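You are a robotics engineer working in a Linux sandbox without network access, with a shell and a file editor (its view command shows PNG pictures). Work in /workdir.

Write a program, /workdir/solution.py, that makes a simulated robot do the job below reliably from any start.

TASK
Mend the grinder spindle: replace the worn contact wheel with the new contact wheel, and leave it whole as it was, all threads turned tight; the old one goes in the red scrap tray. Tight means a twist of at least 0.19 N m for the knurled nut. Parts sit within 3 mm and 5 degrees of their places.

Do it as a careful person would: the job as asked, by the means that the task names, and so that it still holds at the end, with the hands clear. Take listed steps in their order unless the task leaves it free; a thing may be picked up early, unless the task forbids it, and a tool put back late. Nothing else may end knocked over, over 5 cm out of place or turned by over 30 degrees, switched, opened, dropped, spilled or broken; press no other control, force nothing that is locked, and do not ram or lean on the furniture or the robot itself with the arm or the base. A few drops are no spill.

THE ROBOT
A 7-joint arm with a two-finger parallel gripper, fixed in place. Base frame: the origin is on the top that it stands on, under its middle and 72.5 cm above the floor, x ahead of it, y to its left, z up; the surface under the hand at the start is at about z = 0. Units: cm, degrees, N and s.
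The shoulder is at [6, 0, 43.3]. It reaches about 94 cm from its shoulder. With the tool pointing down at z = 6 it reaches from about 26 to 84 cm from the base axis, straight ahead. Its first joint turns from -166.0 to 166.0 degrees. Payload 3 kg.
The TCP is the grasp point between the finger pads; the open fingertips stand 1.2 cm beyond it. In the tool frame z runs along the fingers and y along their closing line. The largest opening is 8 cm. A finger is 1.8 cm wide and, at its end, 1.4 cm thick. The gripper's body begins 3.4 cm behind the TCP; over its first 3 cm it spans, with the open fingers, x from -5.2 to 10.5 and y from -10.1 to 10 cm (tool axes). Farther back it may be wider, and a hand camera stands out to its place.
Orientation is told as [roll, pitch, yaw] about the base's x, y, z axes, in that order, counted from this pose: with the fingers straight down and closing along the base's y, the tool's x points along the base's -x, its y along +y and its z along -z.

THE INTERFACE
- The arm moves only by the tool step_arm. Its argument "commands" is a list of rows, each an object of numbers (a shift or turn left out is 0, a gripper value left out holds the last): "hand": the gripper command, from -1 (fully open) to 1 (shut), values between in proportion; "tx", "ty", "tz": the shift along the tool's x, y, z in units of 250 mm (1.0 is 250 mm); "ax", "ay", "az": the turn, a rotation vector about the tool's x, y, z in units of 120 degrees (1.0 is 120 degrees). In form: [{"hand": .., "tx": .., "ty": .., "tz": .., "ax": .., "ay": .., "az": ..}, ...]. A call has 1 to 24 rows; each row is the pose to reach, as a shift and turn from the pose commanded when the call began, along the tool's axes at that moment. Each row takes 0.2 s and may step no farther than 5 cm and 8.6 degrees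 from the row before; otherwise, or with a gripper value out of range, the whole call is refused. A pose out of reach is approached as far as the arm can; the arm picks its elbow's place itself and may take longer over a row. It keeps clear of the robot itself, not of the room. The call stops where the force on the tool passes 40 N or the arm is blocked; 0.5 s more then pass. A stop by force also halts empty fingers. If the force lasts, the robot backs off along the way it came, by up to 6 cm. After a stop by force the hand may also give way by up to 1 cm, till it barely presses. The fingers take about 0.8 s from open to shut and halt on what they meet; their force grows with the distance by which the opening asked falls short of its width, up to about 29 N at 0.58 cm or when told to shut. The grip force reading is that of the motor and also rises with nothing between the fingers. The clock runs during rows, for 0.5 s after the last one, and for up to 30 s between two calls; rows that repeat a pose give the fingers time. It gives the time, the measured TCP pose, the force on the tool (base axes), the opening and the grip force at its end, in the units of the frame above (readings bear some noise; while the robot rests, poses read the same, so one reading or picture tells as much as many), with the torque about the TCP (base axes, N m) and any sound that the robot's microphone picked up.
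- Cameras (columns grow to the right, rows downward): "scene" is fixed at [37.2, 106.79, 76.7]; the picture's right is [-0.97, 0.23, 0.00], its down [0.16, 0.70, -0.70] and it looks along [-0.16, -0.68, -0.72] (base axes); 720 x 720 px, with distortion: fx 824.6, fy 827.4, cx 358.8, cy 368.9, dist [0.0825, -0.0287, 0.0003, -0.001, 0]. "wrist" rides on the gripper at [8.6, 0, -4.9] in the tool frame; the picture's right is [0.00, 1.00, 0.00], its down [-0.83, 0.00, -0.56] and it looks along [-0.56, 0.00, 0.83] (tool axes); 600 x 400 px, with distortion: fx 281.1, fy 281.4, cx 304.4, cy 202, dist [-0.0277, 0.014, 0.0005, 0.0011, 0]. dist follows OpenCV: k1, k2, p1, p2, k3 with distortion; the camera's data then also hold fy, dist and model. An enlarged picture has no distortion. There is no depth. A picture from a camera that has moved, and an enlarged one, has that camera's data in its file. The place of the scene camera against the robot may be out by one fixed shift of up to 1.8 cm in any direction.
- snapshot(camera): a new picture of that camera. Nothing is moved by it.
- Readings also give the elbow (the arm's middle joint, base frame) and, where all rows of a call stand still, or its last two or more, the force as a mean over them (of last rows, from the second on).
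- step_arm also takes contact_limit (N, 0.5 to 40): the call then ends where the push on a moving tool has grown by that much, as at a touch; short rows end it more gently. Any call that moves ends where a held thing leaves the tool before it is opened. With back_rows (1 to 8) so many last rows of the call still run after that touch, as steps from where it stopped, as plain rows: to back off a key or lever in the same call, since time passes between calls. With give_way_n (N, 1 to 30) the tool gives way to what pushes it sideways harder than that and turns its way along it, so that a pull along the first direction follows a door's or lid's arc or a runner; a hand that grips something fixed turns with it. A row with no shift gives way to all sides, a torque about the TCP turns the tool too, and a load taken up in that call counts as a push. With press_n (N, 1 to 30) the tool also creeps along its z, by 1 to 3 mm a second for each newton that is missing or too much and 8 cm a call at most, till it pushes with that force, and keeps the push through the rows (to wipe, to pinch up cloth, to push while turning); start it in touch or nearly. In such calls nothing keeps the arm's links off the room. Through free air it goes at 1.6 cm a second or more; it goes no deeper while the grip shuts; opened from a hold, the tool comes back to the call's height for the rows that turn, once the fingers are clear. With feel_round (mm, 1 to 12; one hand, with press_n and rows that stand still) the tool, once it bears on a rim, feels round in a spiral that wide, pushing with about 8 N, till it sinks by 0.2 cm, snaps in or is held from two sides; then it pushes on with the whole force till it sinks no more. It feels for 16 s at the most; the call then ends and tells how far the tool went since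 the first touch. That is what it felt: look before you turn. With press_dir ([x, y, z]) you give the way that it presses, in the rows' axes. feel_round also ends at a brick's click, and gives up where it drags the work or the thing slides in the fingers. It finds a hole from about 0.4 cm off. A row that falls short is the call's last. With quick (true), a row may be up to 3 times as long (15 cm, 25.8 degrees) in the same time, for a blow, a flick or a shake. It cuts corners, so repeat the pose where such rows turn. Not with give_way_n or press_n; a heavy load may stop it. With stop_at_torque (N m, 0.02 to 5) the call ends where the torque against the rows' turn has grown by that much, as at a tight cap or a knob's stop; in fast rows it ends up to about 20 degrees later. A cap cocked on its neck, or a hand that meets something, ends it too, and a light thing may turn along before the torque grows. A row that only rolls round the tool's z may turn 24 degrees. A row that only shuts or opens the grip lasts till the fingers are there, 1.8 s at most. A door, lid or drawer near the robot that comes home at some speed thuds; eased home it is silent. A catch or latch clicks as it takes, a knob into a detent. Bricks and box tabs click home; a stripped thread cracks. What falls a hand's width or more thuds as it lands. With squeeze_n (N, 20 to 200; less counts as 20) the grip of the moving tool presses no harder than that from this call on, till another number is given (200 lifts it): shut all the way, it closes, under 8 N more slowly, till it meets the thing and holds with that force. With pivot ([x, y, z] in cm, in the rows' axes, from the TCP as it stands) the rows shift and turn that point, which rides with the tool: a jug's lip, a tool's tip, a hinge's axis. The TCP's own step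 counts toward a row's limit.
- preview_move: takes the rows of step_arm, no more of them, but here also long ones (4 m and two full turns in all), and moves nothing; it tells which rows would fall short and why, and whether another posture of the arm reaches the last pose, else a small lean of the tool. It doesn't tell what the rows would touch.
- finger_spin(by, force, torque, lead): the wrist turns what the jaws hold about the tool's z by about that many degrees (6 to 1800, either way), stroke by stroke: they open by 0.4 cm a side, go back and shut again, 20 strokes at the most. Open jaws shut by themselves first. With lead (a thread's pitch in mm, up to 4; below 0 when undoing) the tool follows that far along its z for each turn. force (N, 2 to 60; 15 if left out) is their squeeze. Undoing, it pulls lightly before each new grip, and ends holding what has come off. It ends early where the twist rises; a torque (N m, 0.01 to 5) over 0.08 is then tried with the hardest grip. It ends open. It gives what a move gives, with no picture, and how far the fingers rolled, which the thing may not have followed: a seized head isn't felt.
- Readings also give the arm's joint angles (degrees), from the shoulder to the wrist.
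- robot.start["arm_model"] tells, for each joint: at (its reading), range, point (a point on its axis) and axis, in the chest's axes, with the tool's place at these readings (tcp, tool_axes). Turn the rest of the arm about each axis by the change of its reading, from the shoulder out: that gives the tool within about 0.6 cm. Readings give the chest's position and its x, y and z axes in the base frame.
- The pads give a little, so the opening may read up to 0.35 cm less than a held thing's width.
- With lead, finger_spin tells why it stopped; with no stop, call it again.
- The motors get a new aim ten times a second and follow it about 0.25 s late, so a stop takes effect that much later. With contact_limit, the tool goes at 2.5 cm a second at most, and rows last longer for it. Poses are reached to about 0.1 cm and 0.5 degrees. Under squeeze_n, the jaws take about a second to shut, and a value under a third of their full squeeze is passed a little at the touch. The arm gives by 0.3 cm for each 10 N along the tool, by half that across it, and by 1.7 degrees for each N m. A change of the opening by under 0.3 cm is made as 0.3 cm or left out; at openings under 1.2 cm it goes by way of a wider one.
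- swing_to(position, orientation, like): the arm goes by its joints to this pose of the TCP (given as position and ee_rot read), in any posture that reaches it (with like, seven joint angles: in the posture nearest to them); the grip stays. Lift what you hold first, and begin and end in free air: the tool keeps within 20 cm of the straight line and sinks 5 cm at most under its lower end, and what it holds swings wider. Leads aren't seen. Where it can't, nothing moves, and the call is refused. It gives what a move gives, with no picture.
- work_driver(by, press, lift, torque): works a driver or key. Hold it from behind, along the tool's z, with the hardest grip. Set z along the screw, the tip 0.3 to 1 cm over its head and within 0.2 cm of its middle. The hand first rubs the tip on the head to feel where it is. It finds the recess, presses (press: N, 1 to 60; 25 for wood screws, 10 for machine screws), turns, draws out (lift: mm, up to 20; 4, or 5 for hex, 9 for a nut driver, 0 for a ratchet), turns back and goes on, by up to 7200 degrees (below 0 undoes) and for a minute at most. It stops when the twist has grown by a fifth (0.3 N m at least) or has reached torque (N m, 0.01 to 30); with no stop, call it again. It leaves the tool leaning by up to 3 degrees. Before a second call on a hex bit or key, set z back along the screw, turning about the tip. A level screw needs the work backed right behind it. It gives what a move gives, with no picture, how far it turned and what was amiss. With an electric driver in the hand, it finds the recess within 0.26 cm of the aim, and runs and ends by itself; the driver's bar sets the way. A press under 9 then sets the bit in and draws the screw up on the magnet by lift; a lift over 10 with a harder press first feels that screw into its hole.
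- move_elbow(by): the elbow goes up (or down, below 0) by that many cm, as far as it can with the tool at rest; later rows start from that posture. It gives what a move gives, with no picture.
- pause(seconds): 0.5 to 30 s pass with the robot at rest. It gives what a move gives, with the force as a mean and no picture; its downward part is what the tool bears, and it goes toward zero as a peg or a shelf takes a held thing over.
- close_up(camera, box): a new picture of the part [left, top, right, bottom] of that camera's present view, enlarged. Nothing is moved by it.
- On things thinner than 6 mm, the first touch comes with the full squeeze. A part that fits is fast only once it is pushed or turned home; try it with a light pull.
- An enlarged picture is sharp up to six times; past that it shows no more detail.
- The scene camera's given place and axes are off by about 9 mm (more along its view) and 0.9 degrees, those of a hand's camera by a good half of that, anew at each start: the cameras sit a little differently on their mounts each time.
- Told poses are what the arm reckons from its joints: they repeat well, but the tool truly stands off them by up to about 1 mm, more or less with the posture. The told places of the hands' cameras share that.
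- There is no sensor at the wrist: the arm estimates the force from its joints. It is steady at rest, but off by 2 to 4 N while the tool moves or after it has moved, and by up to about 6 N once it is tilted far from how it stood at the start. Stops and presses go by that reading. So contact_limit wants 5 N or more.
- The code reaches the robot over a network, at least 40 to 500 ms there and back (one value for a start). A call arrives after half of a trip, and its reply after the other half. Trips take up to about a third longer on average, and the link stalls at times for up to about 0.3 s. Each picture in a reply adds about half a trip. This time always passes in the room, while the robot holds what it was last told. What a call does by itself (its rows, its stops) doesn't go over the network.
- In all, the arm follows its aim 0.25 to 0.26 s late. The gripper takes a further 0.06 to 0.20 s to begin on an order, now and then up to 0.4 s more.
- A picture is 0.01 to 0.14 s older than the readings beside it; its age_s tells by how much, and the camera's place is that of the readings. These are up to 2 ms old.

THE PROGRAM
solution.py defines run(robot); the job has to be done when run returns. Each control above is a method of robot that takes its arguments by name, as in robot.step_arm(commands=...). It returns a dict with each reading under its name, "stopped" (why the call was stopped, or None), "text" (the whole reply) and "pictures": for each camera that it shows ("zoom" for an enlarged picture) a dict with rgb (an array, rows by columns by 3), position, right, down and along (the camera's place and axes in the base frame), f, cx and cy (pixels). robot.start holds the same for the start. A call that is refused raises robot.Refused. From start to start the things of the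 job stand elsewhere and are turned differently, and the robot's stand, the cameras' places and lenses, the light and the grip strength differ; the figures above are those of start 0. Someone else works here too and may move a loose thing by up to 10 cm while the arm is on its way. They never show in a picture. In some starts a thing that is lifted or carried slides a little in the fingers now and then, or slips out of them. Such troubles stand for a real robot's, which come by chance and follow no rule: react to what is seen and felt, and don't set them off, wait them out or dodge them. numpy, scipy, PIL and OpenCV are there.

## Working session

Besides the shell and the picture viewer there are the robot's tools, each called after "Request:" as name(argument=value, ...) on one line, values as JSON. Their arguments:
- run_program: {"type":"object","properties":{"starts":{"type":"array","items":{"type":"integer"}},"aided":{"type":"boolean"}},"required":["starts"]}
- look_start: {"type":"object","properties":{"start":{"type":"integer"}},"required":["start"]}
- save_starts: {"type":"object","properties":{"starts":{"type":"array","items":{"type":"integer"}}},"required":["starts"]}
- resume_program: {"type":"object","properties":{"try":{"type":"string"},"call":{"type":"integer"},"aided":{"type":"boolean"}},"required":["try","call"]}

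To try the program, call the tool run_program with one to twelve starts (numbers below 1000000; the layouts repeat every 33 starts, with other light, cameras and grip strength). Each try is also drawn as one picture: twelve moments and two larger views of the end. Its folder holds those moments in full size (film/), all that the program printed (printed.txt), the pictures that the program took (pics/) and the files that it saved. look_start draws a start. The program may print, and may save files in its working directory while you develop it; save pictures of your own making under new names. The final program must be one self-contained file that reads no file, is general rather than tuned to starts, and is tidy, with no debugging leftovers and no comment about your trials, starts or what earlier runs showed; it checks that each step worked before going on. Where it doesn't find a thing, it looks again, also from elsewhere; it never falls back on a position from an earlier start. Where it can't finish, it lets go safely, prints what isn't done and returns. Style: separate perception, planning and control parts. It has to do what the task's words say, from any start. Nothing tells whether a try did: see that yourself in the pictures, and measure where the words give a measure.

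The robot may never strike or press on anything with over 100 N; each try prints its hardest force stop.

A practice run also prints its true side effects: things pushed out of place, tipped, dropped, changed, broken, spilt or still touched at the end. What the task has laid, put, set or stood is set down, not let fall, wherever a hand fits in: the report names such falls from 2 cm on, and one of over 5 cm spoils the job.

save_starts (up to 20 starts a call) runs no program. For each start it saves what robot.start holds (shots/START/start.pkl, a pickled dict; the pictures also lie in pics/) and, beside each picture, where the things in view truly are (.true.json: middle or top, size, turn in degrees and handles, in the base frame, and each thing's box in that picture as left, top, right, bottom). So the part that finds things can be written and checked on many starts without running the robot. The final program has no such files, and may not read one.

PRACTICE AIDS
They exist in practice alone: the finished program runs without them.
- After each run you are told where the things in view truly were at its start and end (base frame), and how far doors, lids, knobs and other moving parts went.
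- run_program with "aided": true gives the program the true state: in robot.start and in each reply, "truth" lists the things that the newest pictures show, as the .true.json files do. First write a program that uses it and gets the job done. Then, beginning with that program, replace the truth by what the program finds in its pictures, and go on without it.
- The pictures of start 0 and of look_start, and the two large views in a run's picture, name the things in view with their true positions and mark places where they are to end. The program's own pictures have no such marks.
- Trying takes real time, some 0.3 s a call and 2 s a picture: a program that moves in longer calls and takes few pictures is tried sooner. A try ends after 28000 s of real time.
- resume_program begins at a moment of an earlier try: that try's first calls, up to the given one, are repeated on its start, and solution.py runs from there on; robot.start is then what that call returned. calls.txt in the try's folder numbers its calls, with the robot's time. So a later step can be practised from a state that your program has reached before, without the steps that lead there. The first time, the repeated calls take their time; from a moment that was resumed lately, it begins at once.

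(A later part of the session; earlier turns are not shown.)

Request:
run_program(starts=[1001,1002,1003,1004,1005,1006,1007,1008,1009,1010,1011,1012])

```text
start 1001: the program ran to its end; ended at 919 s after 318 calls; force stops 0; side effects: none; picture: runs/070_start1001/film.png
truly, at the start (base frame, cm): new contact wheel middle [37.9, 2.9, 2.0], turned -13.0 degrees; clamp flange middle [46.8, -16.8, 8.0], turned 135.0 degrees; spacer sleeve middle [46.8, -16.8, 9.3], turned 135.0 degrees; knurled nut middle [46.8, -16.8, 10.9], turned 135.0 degrees; thread cap middle [46.8, -16.8, 13.1], turned 135.0 degrees; worn contact wheel middle [46.8, -16.8, 5.4], turned 135.0 degrees; red scrap tray top [65.9, -40.2, 0.4], turned 135.0 degrees
truly, at the end (base frame, cm): new contact wheel middle [46.8, -16.8, 5.4], turned -40.0 degrees; clamp flange middle [46.8, -16.8, 8.0], turned 135.0 degrees; spacer sleeve middle [46.8, -16.8, 9.3], turned 126.0 degrees; knurled nut middle [46.8, -16.8, 10.9], turned 142.0 degrees; thread cap middle [46.8, -16.8, 13.1], turned 135.0 degrees; worn contact wheel middle [65.6, -40.0, 2.4], turned -136.0 degrees; red scrap tray top [65.9, -40.2, 0.4], turned 135.0 degrees; leaflet middle [21.0, -33.1, 13.3], turned 140.0 degrees; red scrap tray middle [65.9, -40.2, 1.5], turned 135.0 degrees
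Done: the new wheel is on the spindle, the nut is tight, and the worn wheel is in the tray.

start 1002: the program ran to its end; ended at 814 s after 311 calls; force stops 0; side effects: none; picture: runs/070_start1002/film.png
truly, at the start (base frame, cm): new contact wheel middle [25.5, 12.3, 2.0], turned -167.0 degrees; clamp flange middle [45.0, 11.2, 8.0], turned 180.0 degrees; spacer sleeve middle [45.0, 11.2, 9.3], turned 180.0 degrees; knurled nut middle [45.0, 11.2, 10.9], turned 180.0 degrees; thread cap middle [45.0, 11.2, 13.1], turned 180.0 degrees; worn contact wheel middle [45.0, 11.2, 5.4], turned 180.0 degrees; red scrap tray top [75.0, 8.2, 0.4], turned 180.0 degrees
truly, at the end (base frame, cm): new contact wheel middle [45.0, 11.2, 5.4], turned 177.0 degrees; clamp flange middle [45.0, 11.2, 8.0], turned -180.0 degrees; spacer sleeve middle [45.0, 11.2, 9.3], turned 160.0 degrees; knurled nut middle [45.0, 11.2, 10.9], turned 1.0 degrees; thread cap middle [45.0, 11.2, 13.1], turned -180.0 degrees; worn contact wheel middle [74.9, 8.0, 2.4], turned -89.0 degrees; red scrap tray top [75.0, 8.2, 0.4], turned 180.0 degrees; leaflet middle [61.4, -14.4, 13.3], turned 177.0 degrees; red scrap tray middle [75.0, 8.2, 1.5], turned 180.0 degrees
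Done: the new wheel is on the spindle, the nut is tight, and the worn wheel is in the tray.

start 1003: the program ran to its end; ended at 793 s after 312 calls; force stops 0; side effects: none; picture: runs/070_start1003/film.png
truly, at the start (base frame, cm): new contact wheel middle [5.5, 33.5, 2.0], turned -139.0 degrees; clamp flange middle [20.3, 43.3, 8.0], turned -135.0 degrees; spacer sleeve middle [20.3, 43.3, 9.3], turned -135.0 degrees; knurled nut middle [20.3, 43.3, 10.9], turned -135.0 degrees; thread cap middle [20.3, 43.3, 13.1], turned -135.0 degrees; worn contact wheel middle [20.3, 43.3, 5.4], turned -135.0 degrees; red scrap tray top [43.7, 62.4, 0.4], turned -135.0 degrees
truly, at the end (base frame, cm): new contact wheel middle [20.4, 43.3, 5.4], turned -158.0 degrees; clamp flange middle [20.3, 43.3, 8.0], turned -135.0 degrees; spacer sleeve middle [20.3, 43.3, 9.3], turned -135.0 degrees; knurled nut middle [20.3, 43.3, 10.9], turned -134.0 degrees; thread cap middle [20.3, 43.3, 13.1], turned -134.0 degrees; worn contact wheel middle [43.8, 62.3, 2.4], turned -48.0 degrees; red scrap tray top [43.7, 62.4, 0.4], turned -135.0 degrees; leaflet middle [44.3, 25.5, 13.3], turned -140.0 degrees; red scrap tray middle [43.7, 62.4, 1.5], turned -135.0 degrees
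Done: the new wheel is on the spindle, the nut is tight, and the worn wheel is in the tray.

start 1004: the program ran to its end; ended at 775 s after 316 calls; force stops 0; side effects: none; picture: runs/070_start1004/film.png
truly, at the start (base frame, cm): new contact wheel middle [22.0, 13.3, 2.0], turned -163.0 degrees; clamp flange middle [41.6, 22.1, 8.0], turned -135.0 degrees; spacer sleeve middle [41.6, 22.1, 9.3], turned -135.0 degrees; knurled nut middle [41.6, 22.1, 10.9], turned -135.0 degrees; thread cap middle [41.6, 22.1, 13.1], turned -135.0 degrees; worn contact wheel middle [41.6, 22.1, 5.4], turned -135.0 degrees; red scrap tray top [64.9, 41.2, 0.4], turned -135.0 degrees; leaflet middle [55.4, 0.8, 13.3], turned -139.0 degrees
truly, at the end (base frame, cm): new contact wheel middle [41.6, 22.1, 5.4], turned -167.0 degrees; clamp flange middle [41.5, 22.0, 8.0], turned -134.0 degrees; spacer sleeve middle [41.6, 22.1, 9.3], turned -134.0 degrees; knurled nut middle [41.6, 22.1, 10.9], turned 46.0 degrees; thread cap middle [41.6, 22.1, 13.1], turned -135.0 degrees; worn contact wheel middle [64.8, 41.0, 2.4], turned -32.0 degrees; red scrap tray top [64.9, 41.2, 0.4], turned -135.0 degrees; leaflet middle [55.4, 0.8, 13.3], turned -139.0 degrees; red scrap tray middle [64.9, 41.2, 1.5], turned -135.0 degrees
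Done: the new wheel is on the spindle, the nut is tight, and the worn wheel is in the tray.

start 1005: the program ran to its end; ended at 898 s after 395 calls; force stops 0; side effects: none; picture: runs/070_start1005/film.png
truly, at the start (base frame, cm): new contact wheel middle [33.9, 1.3, 2.0], turned -131.0 degrees; clamp flange middle [41.6, 22.1, 8.0], turned -135.0 degrees; spacer sleeve middle [41.6, 22.1, 9.3], turned -135.0 degrees; knurled nut middle [41.6, 22.1, 10.9], turned -135.0 degrees; thread cap middle [41.6, 22.1, 13.1], turned -135.0 degrees; worn contact wheel middle [41.6, 22.1, 5.4], turned -135.0 degrees; red scrap tray top [64.9, 41.2, 0.4], turned -135.0 degrees; leaflet middle [71.1, 1.2, 13.3], turned -140.0 degrees
truly, at the end (base frame, cm): new contact wheel middle [41.6, 22.1, 5.4], turned -143.0 degrees; clamp flange middle [41.5, 22.1, 8.0], turned 147.0 degrees; spacer sleeve middle [41.6, 22.1, 9.3], turned -135.0 degrees; knurled nut middle [41.6, 22.1, 10.9], turned 75.0 degrees; thread cap middle [41.6, 22.1, 13.1], turned -140.0 degrees; worn contact wheel middle [64.8, 41.1, 2.4], turned -31.0 degrees; red scrap tray top [64.9, 41.2, 0.4], turned -135.0 degrees; red scrap tray middle [64.9, 41.2, 1.5], turned -135.0 degrees; leaflet middle [71.1, 1.2, 13.3], turned -140.0 degrees
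clamp flange: it did not go down the spindle
clamp flange: it slipped out of the fingers
Done: the new wheel is on the spindle, the nut is tight, and the worn wheel is in the tray.

start 1006: the program ran to its end; ended at 783 s after 326 calls; force stops 0; side effects: none; picture: runs/070_start1006/film.png
truly, at the start (base frame, cm): new contact wheel middle [26.9, 7.7, 2.0], turned -112.0 degrees; clamp flange middle [34.5, 29.1, 8.0], turned -135.0 degrees; spacer sleeve middle [34.5, 29.1, 9.3], turned -135.0 degrees; knurled nut middle [34.5, 29.1, 10.9], turned -135.0 degrees; thread cap middle [34.5, 29.1, 13.1], turned -135.0 degrees; worn contact wheel middle [34.5, 29.1, 5.4], turned -135.0 degrees; red scrap tray top [57.8, 48.2, 0.4], turned -135.0 degrees; leaflet middle [64.9, 9.9, 13.3], turned -137.0 degrees
truly, at the end (base frame, cm): new contact wheel middle [34.5, 29.2, 5.4], turned -96.0 degrees; clamp flange middle [34.5, 29.2, 8.0], turned -135.0 degrees; spacer sleeve middle [34.5, 29.2, 9.3], turned -135.0 degrees; knurled nut middle [34.5, 29.1, 10.9], turned 39.0 degrees; thread cap middle [34.5, 29.1, 13.1], turned -135.0 degrees; worn contact wheel middle [57.9, 48.2, 2.4], turned -38.0 degrees; red scrap tray top [57.8, 48.2, 0.4], turned -135.0 degrees; red scrap tray middle [57.8, 48.2, 1.5], turned -135.0 degrees; leaflet middle [64.9, 9.9, 13.3], turned -137.0 degrees
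Done: the new wheel is on the spindle, the nut is tight, and the worn wheel is in the tray.

start 1007: the program ran to its end; ended at 841 s after 368 calls; force stops 0; side effects: none; picture: runs/070_start1007/film.png
truly, at the start (base frame, cm): new contact wheel middle [28.0, 6.1, 2.0], turned 169.0 degrees; clamp flange middle [36.2, -13.3, 8.0], turned 135.0 degrees; spacer sleeve middle [36.2, -13.3, 9.3], turned 135.0 degrees; knurled nut middle [36.2, -13.3, 10.9], turned 135.0 degrees; thread cap middle [36.2, -13.3, 13.1], turned 135.0 degrees; worn contact wheel middle [36.2, -13.3, 5.4], turned 135.0 degrees; red scrap tray top [55.3, -36.6, 0.4], turned 135.0 degrees; leaflet middle [19.5, -47.6, 13.3], turned 128.0 degrees; red scrap tray middle [55.3, -36.6, 1.5], turned 135.0 degrees
truly, at the end (base frame, cm): new contact wheel middle [36.2, -13.3, 5.4], turned 93.0 degrees; clamp flange middle [36.2, -13.3, 8.0], turned 136.0 degrees; spacer sleeve middle [36.2, -13.3, 9.3], turned 135.0 degrees; knurled nut middle [36.2, -13.3, 10.9], turned -40.0 degrees; thread cap middle [36.2, -13.3, 13.1], turned 135.0 degrees; worn contact wheel middle [55.2, -36.7, 2.4], turned -148.0 degrees; red scrap tray top [55.3, -36.6, 0.4], turned 135.0 degrees; red scrap tray middle [55.3, -36.6, 1.5], turned 135.0 degrees; leaflet middle [19.5, -47.6, 13.3], turned 128.0 degrees
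new contact wheel: it did not go down the spindle
Done: the new wheel is on the spindle, the nut is tight, and the worn wheel is in the tray.

start 1008: the program ran to its end; ended at 887 s after 373 calls; force stops 1, the hardest at 44 N; side effects: none; picture: runs/070_start1008/film.png
truly, at the start (base frame, cm): new contact wheel middle [28.2, -8.6, 2.0], turned 92.0 degrees; clamp flange middle [21.2, -25.0, 8.0], turned 90.0 degrees; spacer sleeve middle [21.2, -25.0, 9.3], turned 90.0 degrees; knurled nut middle [21.2, -25.0, 10.9], turned 90.0 degrees; thread cap middle [21.2, -25.0, 13.1], turned 90.0 degrees; worn contact wheel middle [21.2, -25.0, 5.4], turned 90.0 degrees; red scrap tray top [18.2, -55.0, 0.4], turned 90.0 degrees; leaflet middle [-5.9, -39.5, 13.3], turned 91.0 degrees; red scrap tray middle [18.2, -55.0, 1.5], turned 90.0 degrees
truly, at the end (base frame, cm): new contact wheel middle [21.2, -25.0, 5.4], turned 34.0 degrees; clamp flange middle [21.2, -25.0, 8.0], turned 78.0 degrees; spacer sleeve middle [21.2, -25.0, 9.3], turned 125.0 degrees; knurled nut middle [21.2, -25.0, 10.9], turned -105.0 degrees; thread cap middle [21.2, -25.0, 13.1], turned 90.0 degrees; worn contact wheel middle [18.2, -55.0, 2.4], turned 138.0 degrees; red scrap tray top [18.2, -55.0, 0.4], turned 90.0 degrees; leaflet middle [-5.9, -39.5, 13.3], turned 91.0 degrees; red scrap tray middle [18.2, -55.0, 1.5], turned 90.0 degrees
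new contact wheel: the fingers missed it
spacer sleeve: it slipped out of the fingers
Done: the new wheel is on the spindle, the nut is tight, and the worn wheel is in the tray.

start 1009: the program ran to its end; ended at 785 s after 322 calls; force stops 0; side effects: none; picture: runs/070_start1009/film.png
truly, at the start (base frame, cm): new contact wheel middle [24.7, -5.5, 2.0], turned 112.0 degrees; clamp flange middle [43.3, -13.3, 8.0], turned 135.0 degrees; spacer sleeve middle [43.3, -13.3, 9.3], turned 135.0 degrees; knurled nut middle [43.3, -13.3, 10.9], turned 135.0 degrees; thread cap middle [43.3, -13.3, 13.1], turned 135.0 degrees; worn contact wheel middle [43.3, -13.3, 5.4], turned 135.0 degrees; red scrap tray top [62.4, -36.6, 0.4], turned 135.0 degrees; leaflet middle [25.0, -37.9, 13.3], turned 141.0 degrees
truly, at the end (base frame, cm): new contact wheel middle [43.2, -13.3, 5.4], turned 88.0 degrees; clamp flange middle [43.2, -13.3, 8.0], turned 140.0 degrees; spacer sleeve middle [43.2, -13.3, 9.3], turned 135.0 degrees; knurled nut middle [43.3, -13.3, 10.9], turned 134.0 degrees; thread cap middle [43.3, -13.3, 13.1], turned 134.0 degrees; worn contact wheel middle [62.2, -36.7, 2.4], turned -138.0 degrees; red scrap tray top [62.4, -36.6, 0.4], turned 135.0 degrees; leaflet middle [25.0, -37.9, 13.3], turned 141.0 degrees; red scrap tray middle [62.4, -36.6, 1.5], turned 135.0 degrees
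Done: the new wheel is on the spindle, the nut is tight, and the worn wheel is in the tray.

start 1010: the program ran to its end; ended at 927 s after 349 calls; force stops 0; side effects: none; picture: runs/070_start1010/film.png
truly, at the start (base frame, cm): new contact wheel middle [28.2, 11.4, 2.0], turned -180.0 degrees; clamp flange middle [45.0, 16.2, 8.0], turned 180.0 degrees; spacer sleeve middle [45.0, 16.2, 9.3], turned 180.0 degrees; knurled nut middle [45.0, 16.2, 10.9], turned 180.0 degrees; thread cap middle [45.0, 16.2, 13.1], turned 180.0 degrees; worn contact wheel middle [45.0, 16.2, 5.4], turned 180.0 degrees; red scrap tray top [75.0, 13.2, 0.4], turned 180.0 degrees; leaflet middle [40.0, -16.4, 13.3], turned -173.0 degrees
truly, at the end (base frame, cm): new contact wheel middle [45.0, 16.2, 5.4], turned 135.0 degrees; clamp flange middle [45.0, 16.2, 8.0], turned -179.0 degrees; spacer sleeve middle [45.0, 16.2, 9.3], turned -135.0 degrees; knurled nut middle [45.0, 16.2, 10.9], turned 175.0 degrees; thread cap middle [45.0, 16.2, 13.1], turned 180.0 degrees; worn contact wheel middle [74.9, 12.8, 2.4], turned -91.0 degrees; red scrap tray top [75.0, 13.2, 0.4], turned 180.0 degrees; leaflet middle [40.0, -16.4, 13.3], turned -173.0 degrees; red scrap tray middle [75.0, 13.2, 1.5], turned 180.0 degrees
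spacer sleeve: it does not stand where it was
Done: the new wheel is on the spindle, the nut is tight, and the worn wheel is in the tray.

start 1011: the program ran to its end; ended at 810 s after 312 calls; force stops 0; side effects: none; picture: runs/070_start1011/film.png
truly, at the start (base frame, cm): new contact wheel middle [30.0, 2.9, 2.0], turned 159.0 degrees; clamp flange middle [43.3, -13.3, 8.0], turned 135.0 degrees; spacer sleeve middle [43.3, -13.3, 9.3], turned 135.0 degrees; knurled nut middle [43.3, -13.3, 10.9], turned 135.0 degrees; thread cap middle [43.3, -13.3, 13.1], turned 135.0 degrees; worn contact wheel middle [43.3, -13.3, 5.4], turned 135.0 degrees; red scrap tray top [62.4, -36.6, 0.4], turned 135.0 degrees; leaflet middle [23.3, -33.3, 13.3], turned 139.0 degrees; red scrap tray middle [62.4, -36.6, 1.5], turned 135.0 degrees
truly, at the end (base frame, cm): new contact wheel middle [43.3, -13.3, 5.4], turned 133.0 degrees; clamp flange middle [43.3, -13.3, 8.0], turned 137.0 degrees; spacer sleeve middle [43.3, -13.3, 9.3], turned 136.0 degrees; knurled nut middle [43.3, -13.3, 10.9], turned 175.0 degrees; thread cap middle [43.3, -13.3, 13.1], turned 136.0 degrees; worn contact wheel middle [62.3, -36.7, 2.4], turned -138.0 degrees; red scrap tray top [62.4, -36.6, 0.4], turned 135.0 degrees; leaflet middle [23.3, -33.3, 13.3], turned 139.0 degrees; red scrap tray middle [62.4, -36.6, 1.5], turned 135.0 degrees
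Done: the new wheel is on the spindle, the nut is tight, and the worn wheel is in the tray.

start 1012: the program ran to its end; ended at 835 s after 360 calls; force stops 0; side effects: none; picture: runs/070_start1012/film.png
truly, at the start (base frame, cm): new contact wheel middle [26.4, 8.0, 2.0], turned -118.0 degrees; clamp flange middle [34.5, 29.1, 8.0], turned -135.0 degrees; spacer sleeve middle [34.5, 29.1, 9.3], turned -135.0 degrees; knurled nut middle [34.5, 29.1, 10.9], turned -135.0 degrees; thread cap middle [34.5, 29.1, 13.1], turned -135.0 degrees; worn contact wheel middle [34.5, 29.1, 5.4], turned -135.0 degrees; red scrap tray top [57.8, 48.2, 0.4], turned -135.0 degrees; leaflet middle [60.7, 6.6, 13.3], turned -147.0 degrees
truly, at the end (base frame, cm): new contact wheel middle [34.5, 29.1, 5.4], turned -164.0 degrees; clamp flange middle [34.5, 29.1, 8.0], turned -135.0 degrees; spacer sleeve middle [34.5, 29.2, 9.3], turned -94.0 degrees; knurled nut middle [34.5, 29.1, 10.9], turned 18.0 degrees; thread cap middle [34.5, 29.1, 13.1], turned -143.0 degrees; worn contact wheel middle [57.8, 48.0, 2.4], turned -39.0 degrees; red scrap tray top [57.8, 48.2, 0.4], turned -135.0 degrees; leaflet middle [60.7, 6.6, 13.3], turned -147.0 degrees; red scrap tray middle [57.8, 48.2, 1.5], turned -135.0 degrees
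spacer sleeve: it slipped out of the fingers
knurled nut: it slipped out of the fingers
Done: the new wheel is on the spindle, the nut is tight, and the worn wheel is in the tray.
```

View /workdir/runs/070_start1007/film.png

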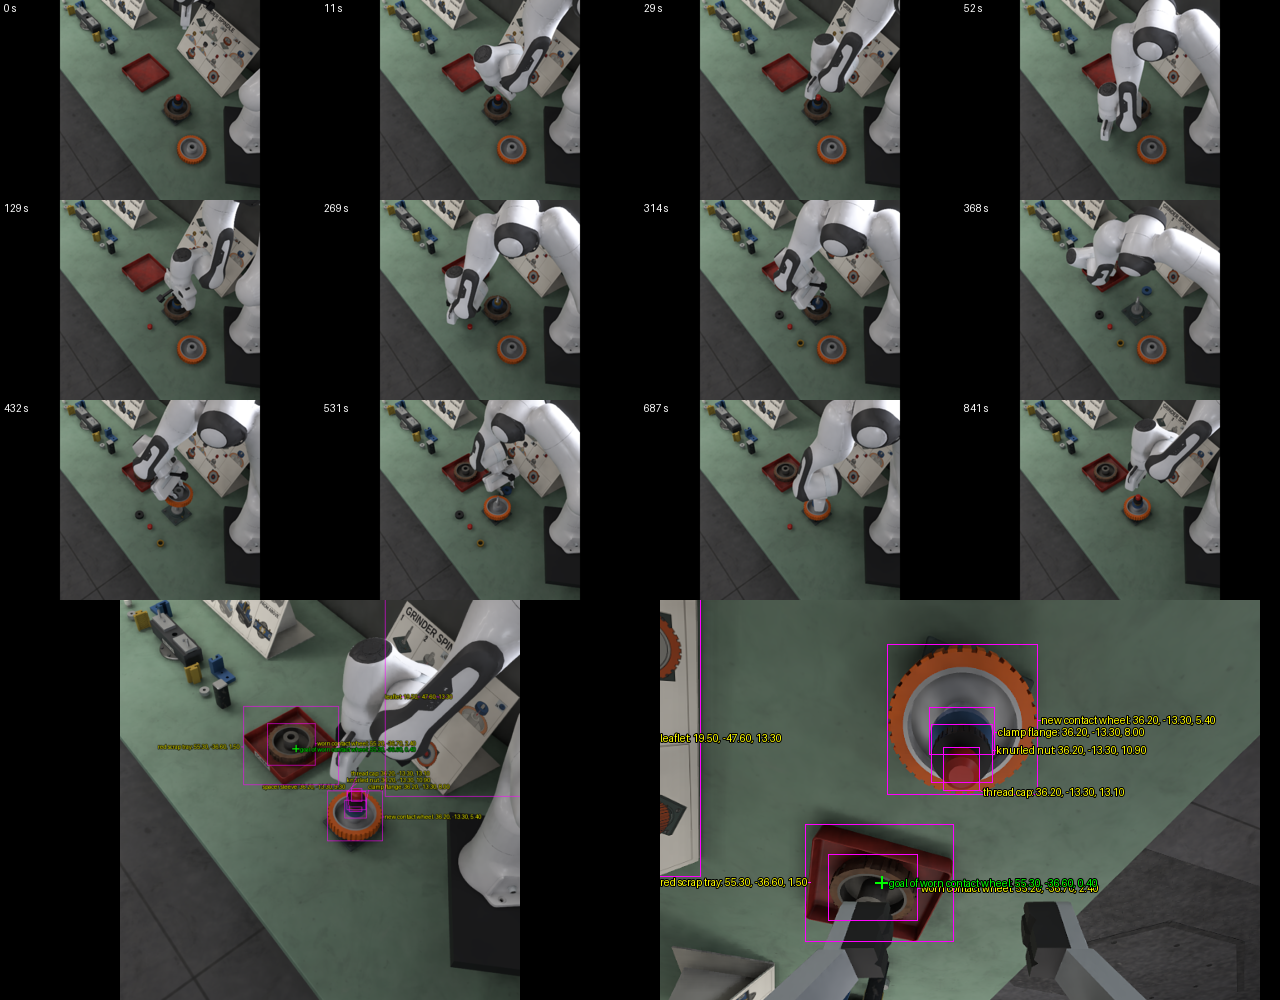

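```bash
cd /workdir; cp solution.py dev/solution_070.py; grep -n -v -E "step_arm$|preview_move$|snapshot$|close_up$" runs/070_start1007/calls.txt | head -30; ls runs/070_start1007/pics/*.png | sed 's/.*\///' | tr '\n' ' '
```

```text
60:60 129.1 s finger_spin
62:62 192.3 s finger_spin
64:64 253.4 s finger_spin
329:329 687.0 s finger_spin
330:330 752.5 s finger_spin
331:331 789.0 s finger_spin
332:332 802.1 s finger_spin
000_scene.png 000_wrist.png 001_scene.png 003_wrist.png 007_zoom.png 008_wrist.png 017_zoom.png 018_wrist.png 025_zoom.png 026_wrist.png 029_zoom.png 030_wrist.png 036_zoom.png 051_wrist.png 052_zoom.png 065_zoom.png 090_wrist.png 091_zoom.png 101_zoom.png 113_wrist.png 114_zoom.png 125_zoom.png 137_wrist.png 138_zoom.png 147_wrist.png 154_zoom.png 166_wrist.png 167_zoom.png 173_wrist.png 181_zoom.png 198_zoom.png 206_zoom.png 212_wrist.png 213_zoom.png 222_wrist.png 227_zoom.png 230_zoom.png 236_zoom.png 246_zoom.png 262_zoom.png 272_zoom.png 277_zoom.png 291_zoom.png 302_zoom.png 311_zoom.png 322_zoom.png 333_zoom.png 340_zoom.png 354_zoom.png 370_zoom.png 375_zoom.png 386_zoom.png 400_zoom.png 
```

```bash
cd /workdir && cmp solution.py dev/solution_070.py && echo same && wc -l solution.py && python3 -m py_compile solution.py && echo compiles && grep -nE "truth|open\(|pickle|imwrite|\.save\(|np\.load|start [0-9]|run [0-9]|TODO|debug|DEBUG" solution.py; echo ---; sed -n 1,60p solution.py; echo ---; cat dev/digest.sh
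```

```text
same
1451 solution.py
compiles
927:    def open(self, opening):
1000:        self.arm.open(8.0)
1082:        self.arm.open(8.0)
1161:        arm.open(part.opening)
1167:            arm.open(part.opening)
1181:        self.arm.open(part.opening)
1196:            arm.open(NUT.opening)
1221:        self.arm.open(8.0)
1438:        arm.open(min(arm.opening + 2.0, 8.0))
---
"""Replace the contact wheel of the grinder spindle.

The cap, nut, sleeve and flange are taken off and parked on the bench, the worn wheel goes into the
scrap tray, the new wheel onto the shaft, and the rest goes back on in reverse order.  The shaft is
longer than the fingers, so the flange and the wheels are held with the hand leaning, which lets
the shaft pass between the gripper's body and its camera.

Units: cm, degrees, N; all places are in the robot's base frame, with the bench top at z = 0.
"""
from contextlib import suppress
from dataclasses import dataclass, replace
from itertools import islice, product

import cv2
import numpy as np
from scipy.optimize import least_squares
from scipy.spatial.transform import Rotation


class Trouble(Exception):
    """The job cannot be finished."""


class Setback(Trouble):
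    """A step failed, and may be tried again."""


# ======================================================================================
# The parts and the hand
# ======================================================================================

@dataclass(frozen=True)
class Shape:
    """A body of revolution, with heights counted from its foot."""
    rings: tuple        # what it is made of: (inner radius, outer radius, bottom, top)
    edges: tuple = ()   # its sharp circular edges: (radius, height)
    marks: tuple = ()   # circles that show a colour (+1) or lack it (-1): (colour, radius, height, sign)

    @property
    def radius(self):
        return max(ring[1] for ring in self.rings)

    @property
    def height(self):
        return max(ring[3] for ring in self.rings)

    @property
    def reversible(self):
        return len(self.rings) == 1

    @property
    def own_marks(self):
        return [mark for mark in self.marks if mark[3] > 0]

    def raised(self, by):
        return Shape(tuple((a, b, low + by, high + by) for a, b, low, high in self.rings),
                     tuple((r, z + by) for r, z in self.edges),
                     tuple((c, r, z + by, s) for c, r, z, s in self.marks))

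    def __add__(self, other):
---
#!/bin/bash
# digest.sh RUN : the notable lines of each try
cd /workdir; for d in runs/$1_start*; do echo "=== $d"; grep -E "SLIP|^[a-zA-Z]|step_arm|False|None @.*(measure|height_on)|(measure|height_on)[^>]*> None|seek\(" $d/log.txt | grep -v -E "heard: pop|^calib|seek\(new contact wheel,\(\.,\.,\.,\.,\.\)" | cut -c1-${2:-170} | head -${3:-14}; done
```

```bash
cd /workdir && bash dev/digest.sh 070 2>&1 | head -150; ls runs | tail -15
```

```text
=== runs/070_start1001
grep: runs/070_start1001/log.txt: No such file or directory
=== runs/070_start1002
grep: runs/070_start1002/log.txt: No such file or directory
=== runs/070_start1003
grep: runs/070_start1003/log.txt: No such file or directory
=== runs/070_start1004
grep: runs/070_start1004/log.txt: No such file or directory
=== runs/070_start1005
grep: runs/070_start1005/log.txt: No such file or directory
=== runs/070_start1006
grep: runs/070_start1006/log.txt: No such file or directory
=== runs/070_start1007
grep: runs/070_start1007/log.txt: No such file or directory
=== runs/070_start1008
grep: runs/070_start1008/log.txt: No such file or directory
=== runs/070_start1009
grep: runs/070_start1009/log.txt: No such file or directory
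=== runs/070_start1010
grep: runs/070_start1010/log.txt: No such file or directory
=== runs/070_start1011
grep: runs/070_start1011/log.txt: No such file or directory
=== runs/070_start1012
grep: runs/070_start1012/log.txt: No such file or directory
066_start34
066_start90
066_start99
070_start1001
070_start1002
070_start1003
070_start1004
070_start1005
070_start1006
070_start1007
070_start1008
070_start1009
070_start1010
070_start1011
070_start1012
```

```bash
cd /workdir && for d in runs/070_start*; do echo "=== $d"; cat $d/printed.txt; done; ls runs/070_start1001
```

```text
=== runs/070_start1001
Done: the new wheel is on the spindle, the nut is tight, and the worn wheel is in the tray.
=== runs/070_start1002
Done: the new wheel is on the spindle, the nut is tight, and the worn wheel is in the tray.
=== runs/070_start1003
Done: the new wheel is on the spindle, the nut is tight, and the worn wheel is in the tray.
=== runs/070_start1004
Done: the new wheel is on the spindle, the nut is tight, and the worn wheel is in the tray.
=== runs/070_start1005
clamp flange: it did not go down the spindle
clamp flange: it slipped out of the fingers
Done: the new wheel is on the spindle, the nut is tight, and the worn wheel is in the tray.
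=== runs/070_start1006
Done: the new wheel is on the spindle, the nut is tight, and the worn wheel is in the tray.
=== runs/070_start1007
new contact wheel: it did not go down the spindle
Done: the new wheel is on the spindle, the nut is tight, and the worn wheel is in the tray.
=== runs/070_start1008
new contact wheel: the fingers missed it
spacer sleeve: it slipped out of the fingers
Done: the new wheel is on the spindle, the nut is tight, and the worn wheel is in the tray.
=== runs/070_start1009
Done: the new wheel is on the spindle, the nut is tight, and the worn wheel is in the tray.
=== runs/070_start1010
spacer sleeve: it does not stand where it was
Done: the new wheel is on the spindle, the nut is tight, and the worn wheel is in the tray.
=== runs/070_start1011
Done: the new wheel is on the spindle, the nut is tight, and the worn wheel is in the tray.
=== runs/070_start1012
spacer sleeve: it slipped out of the fingers
knurled nut: it slipped out of the fingers
Done: the new wheel is on the spindle, the nut is tight, and the worn wheel is in the tray.
calls.txt
film
film.png
pics
printed.txt
solution.py
```

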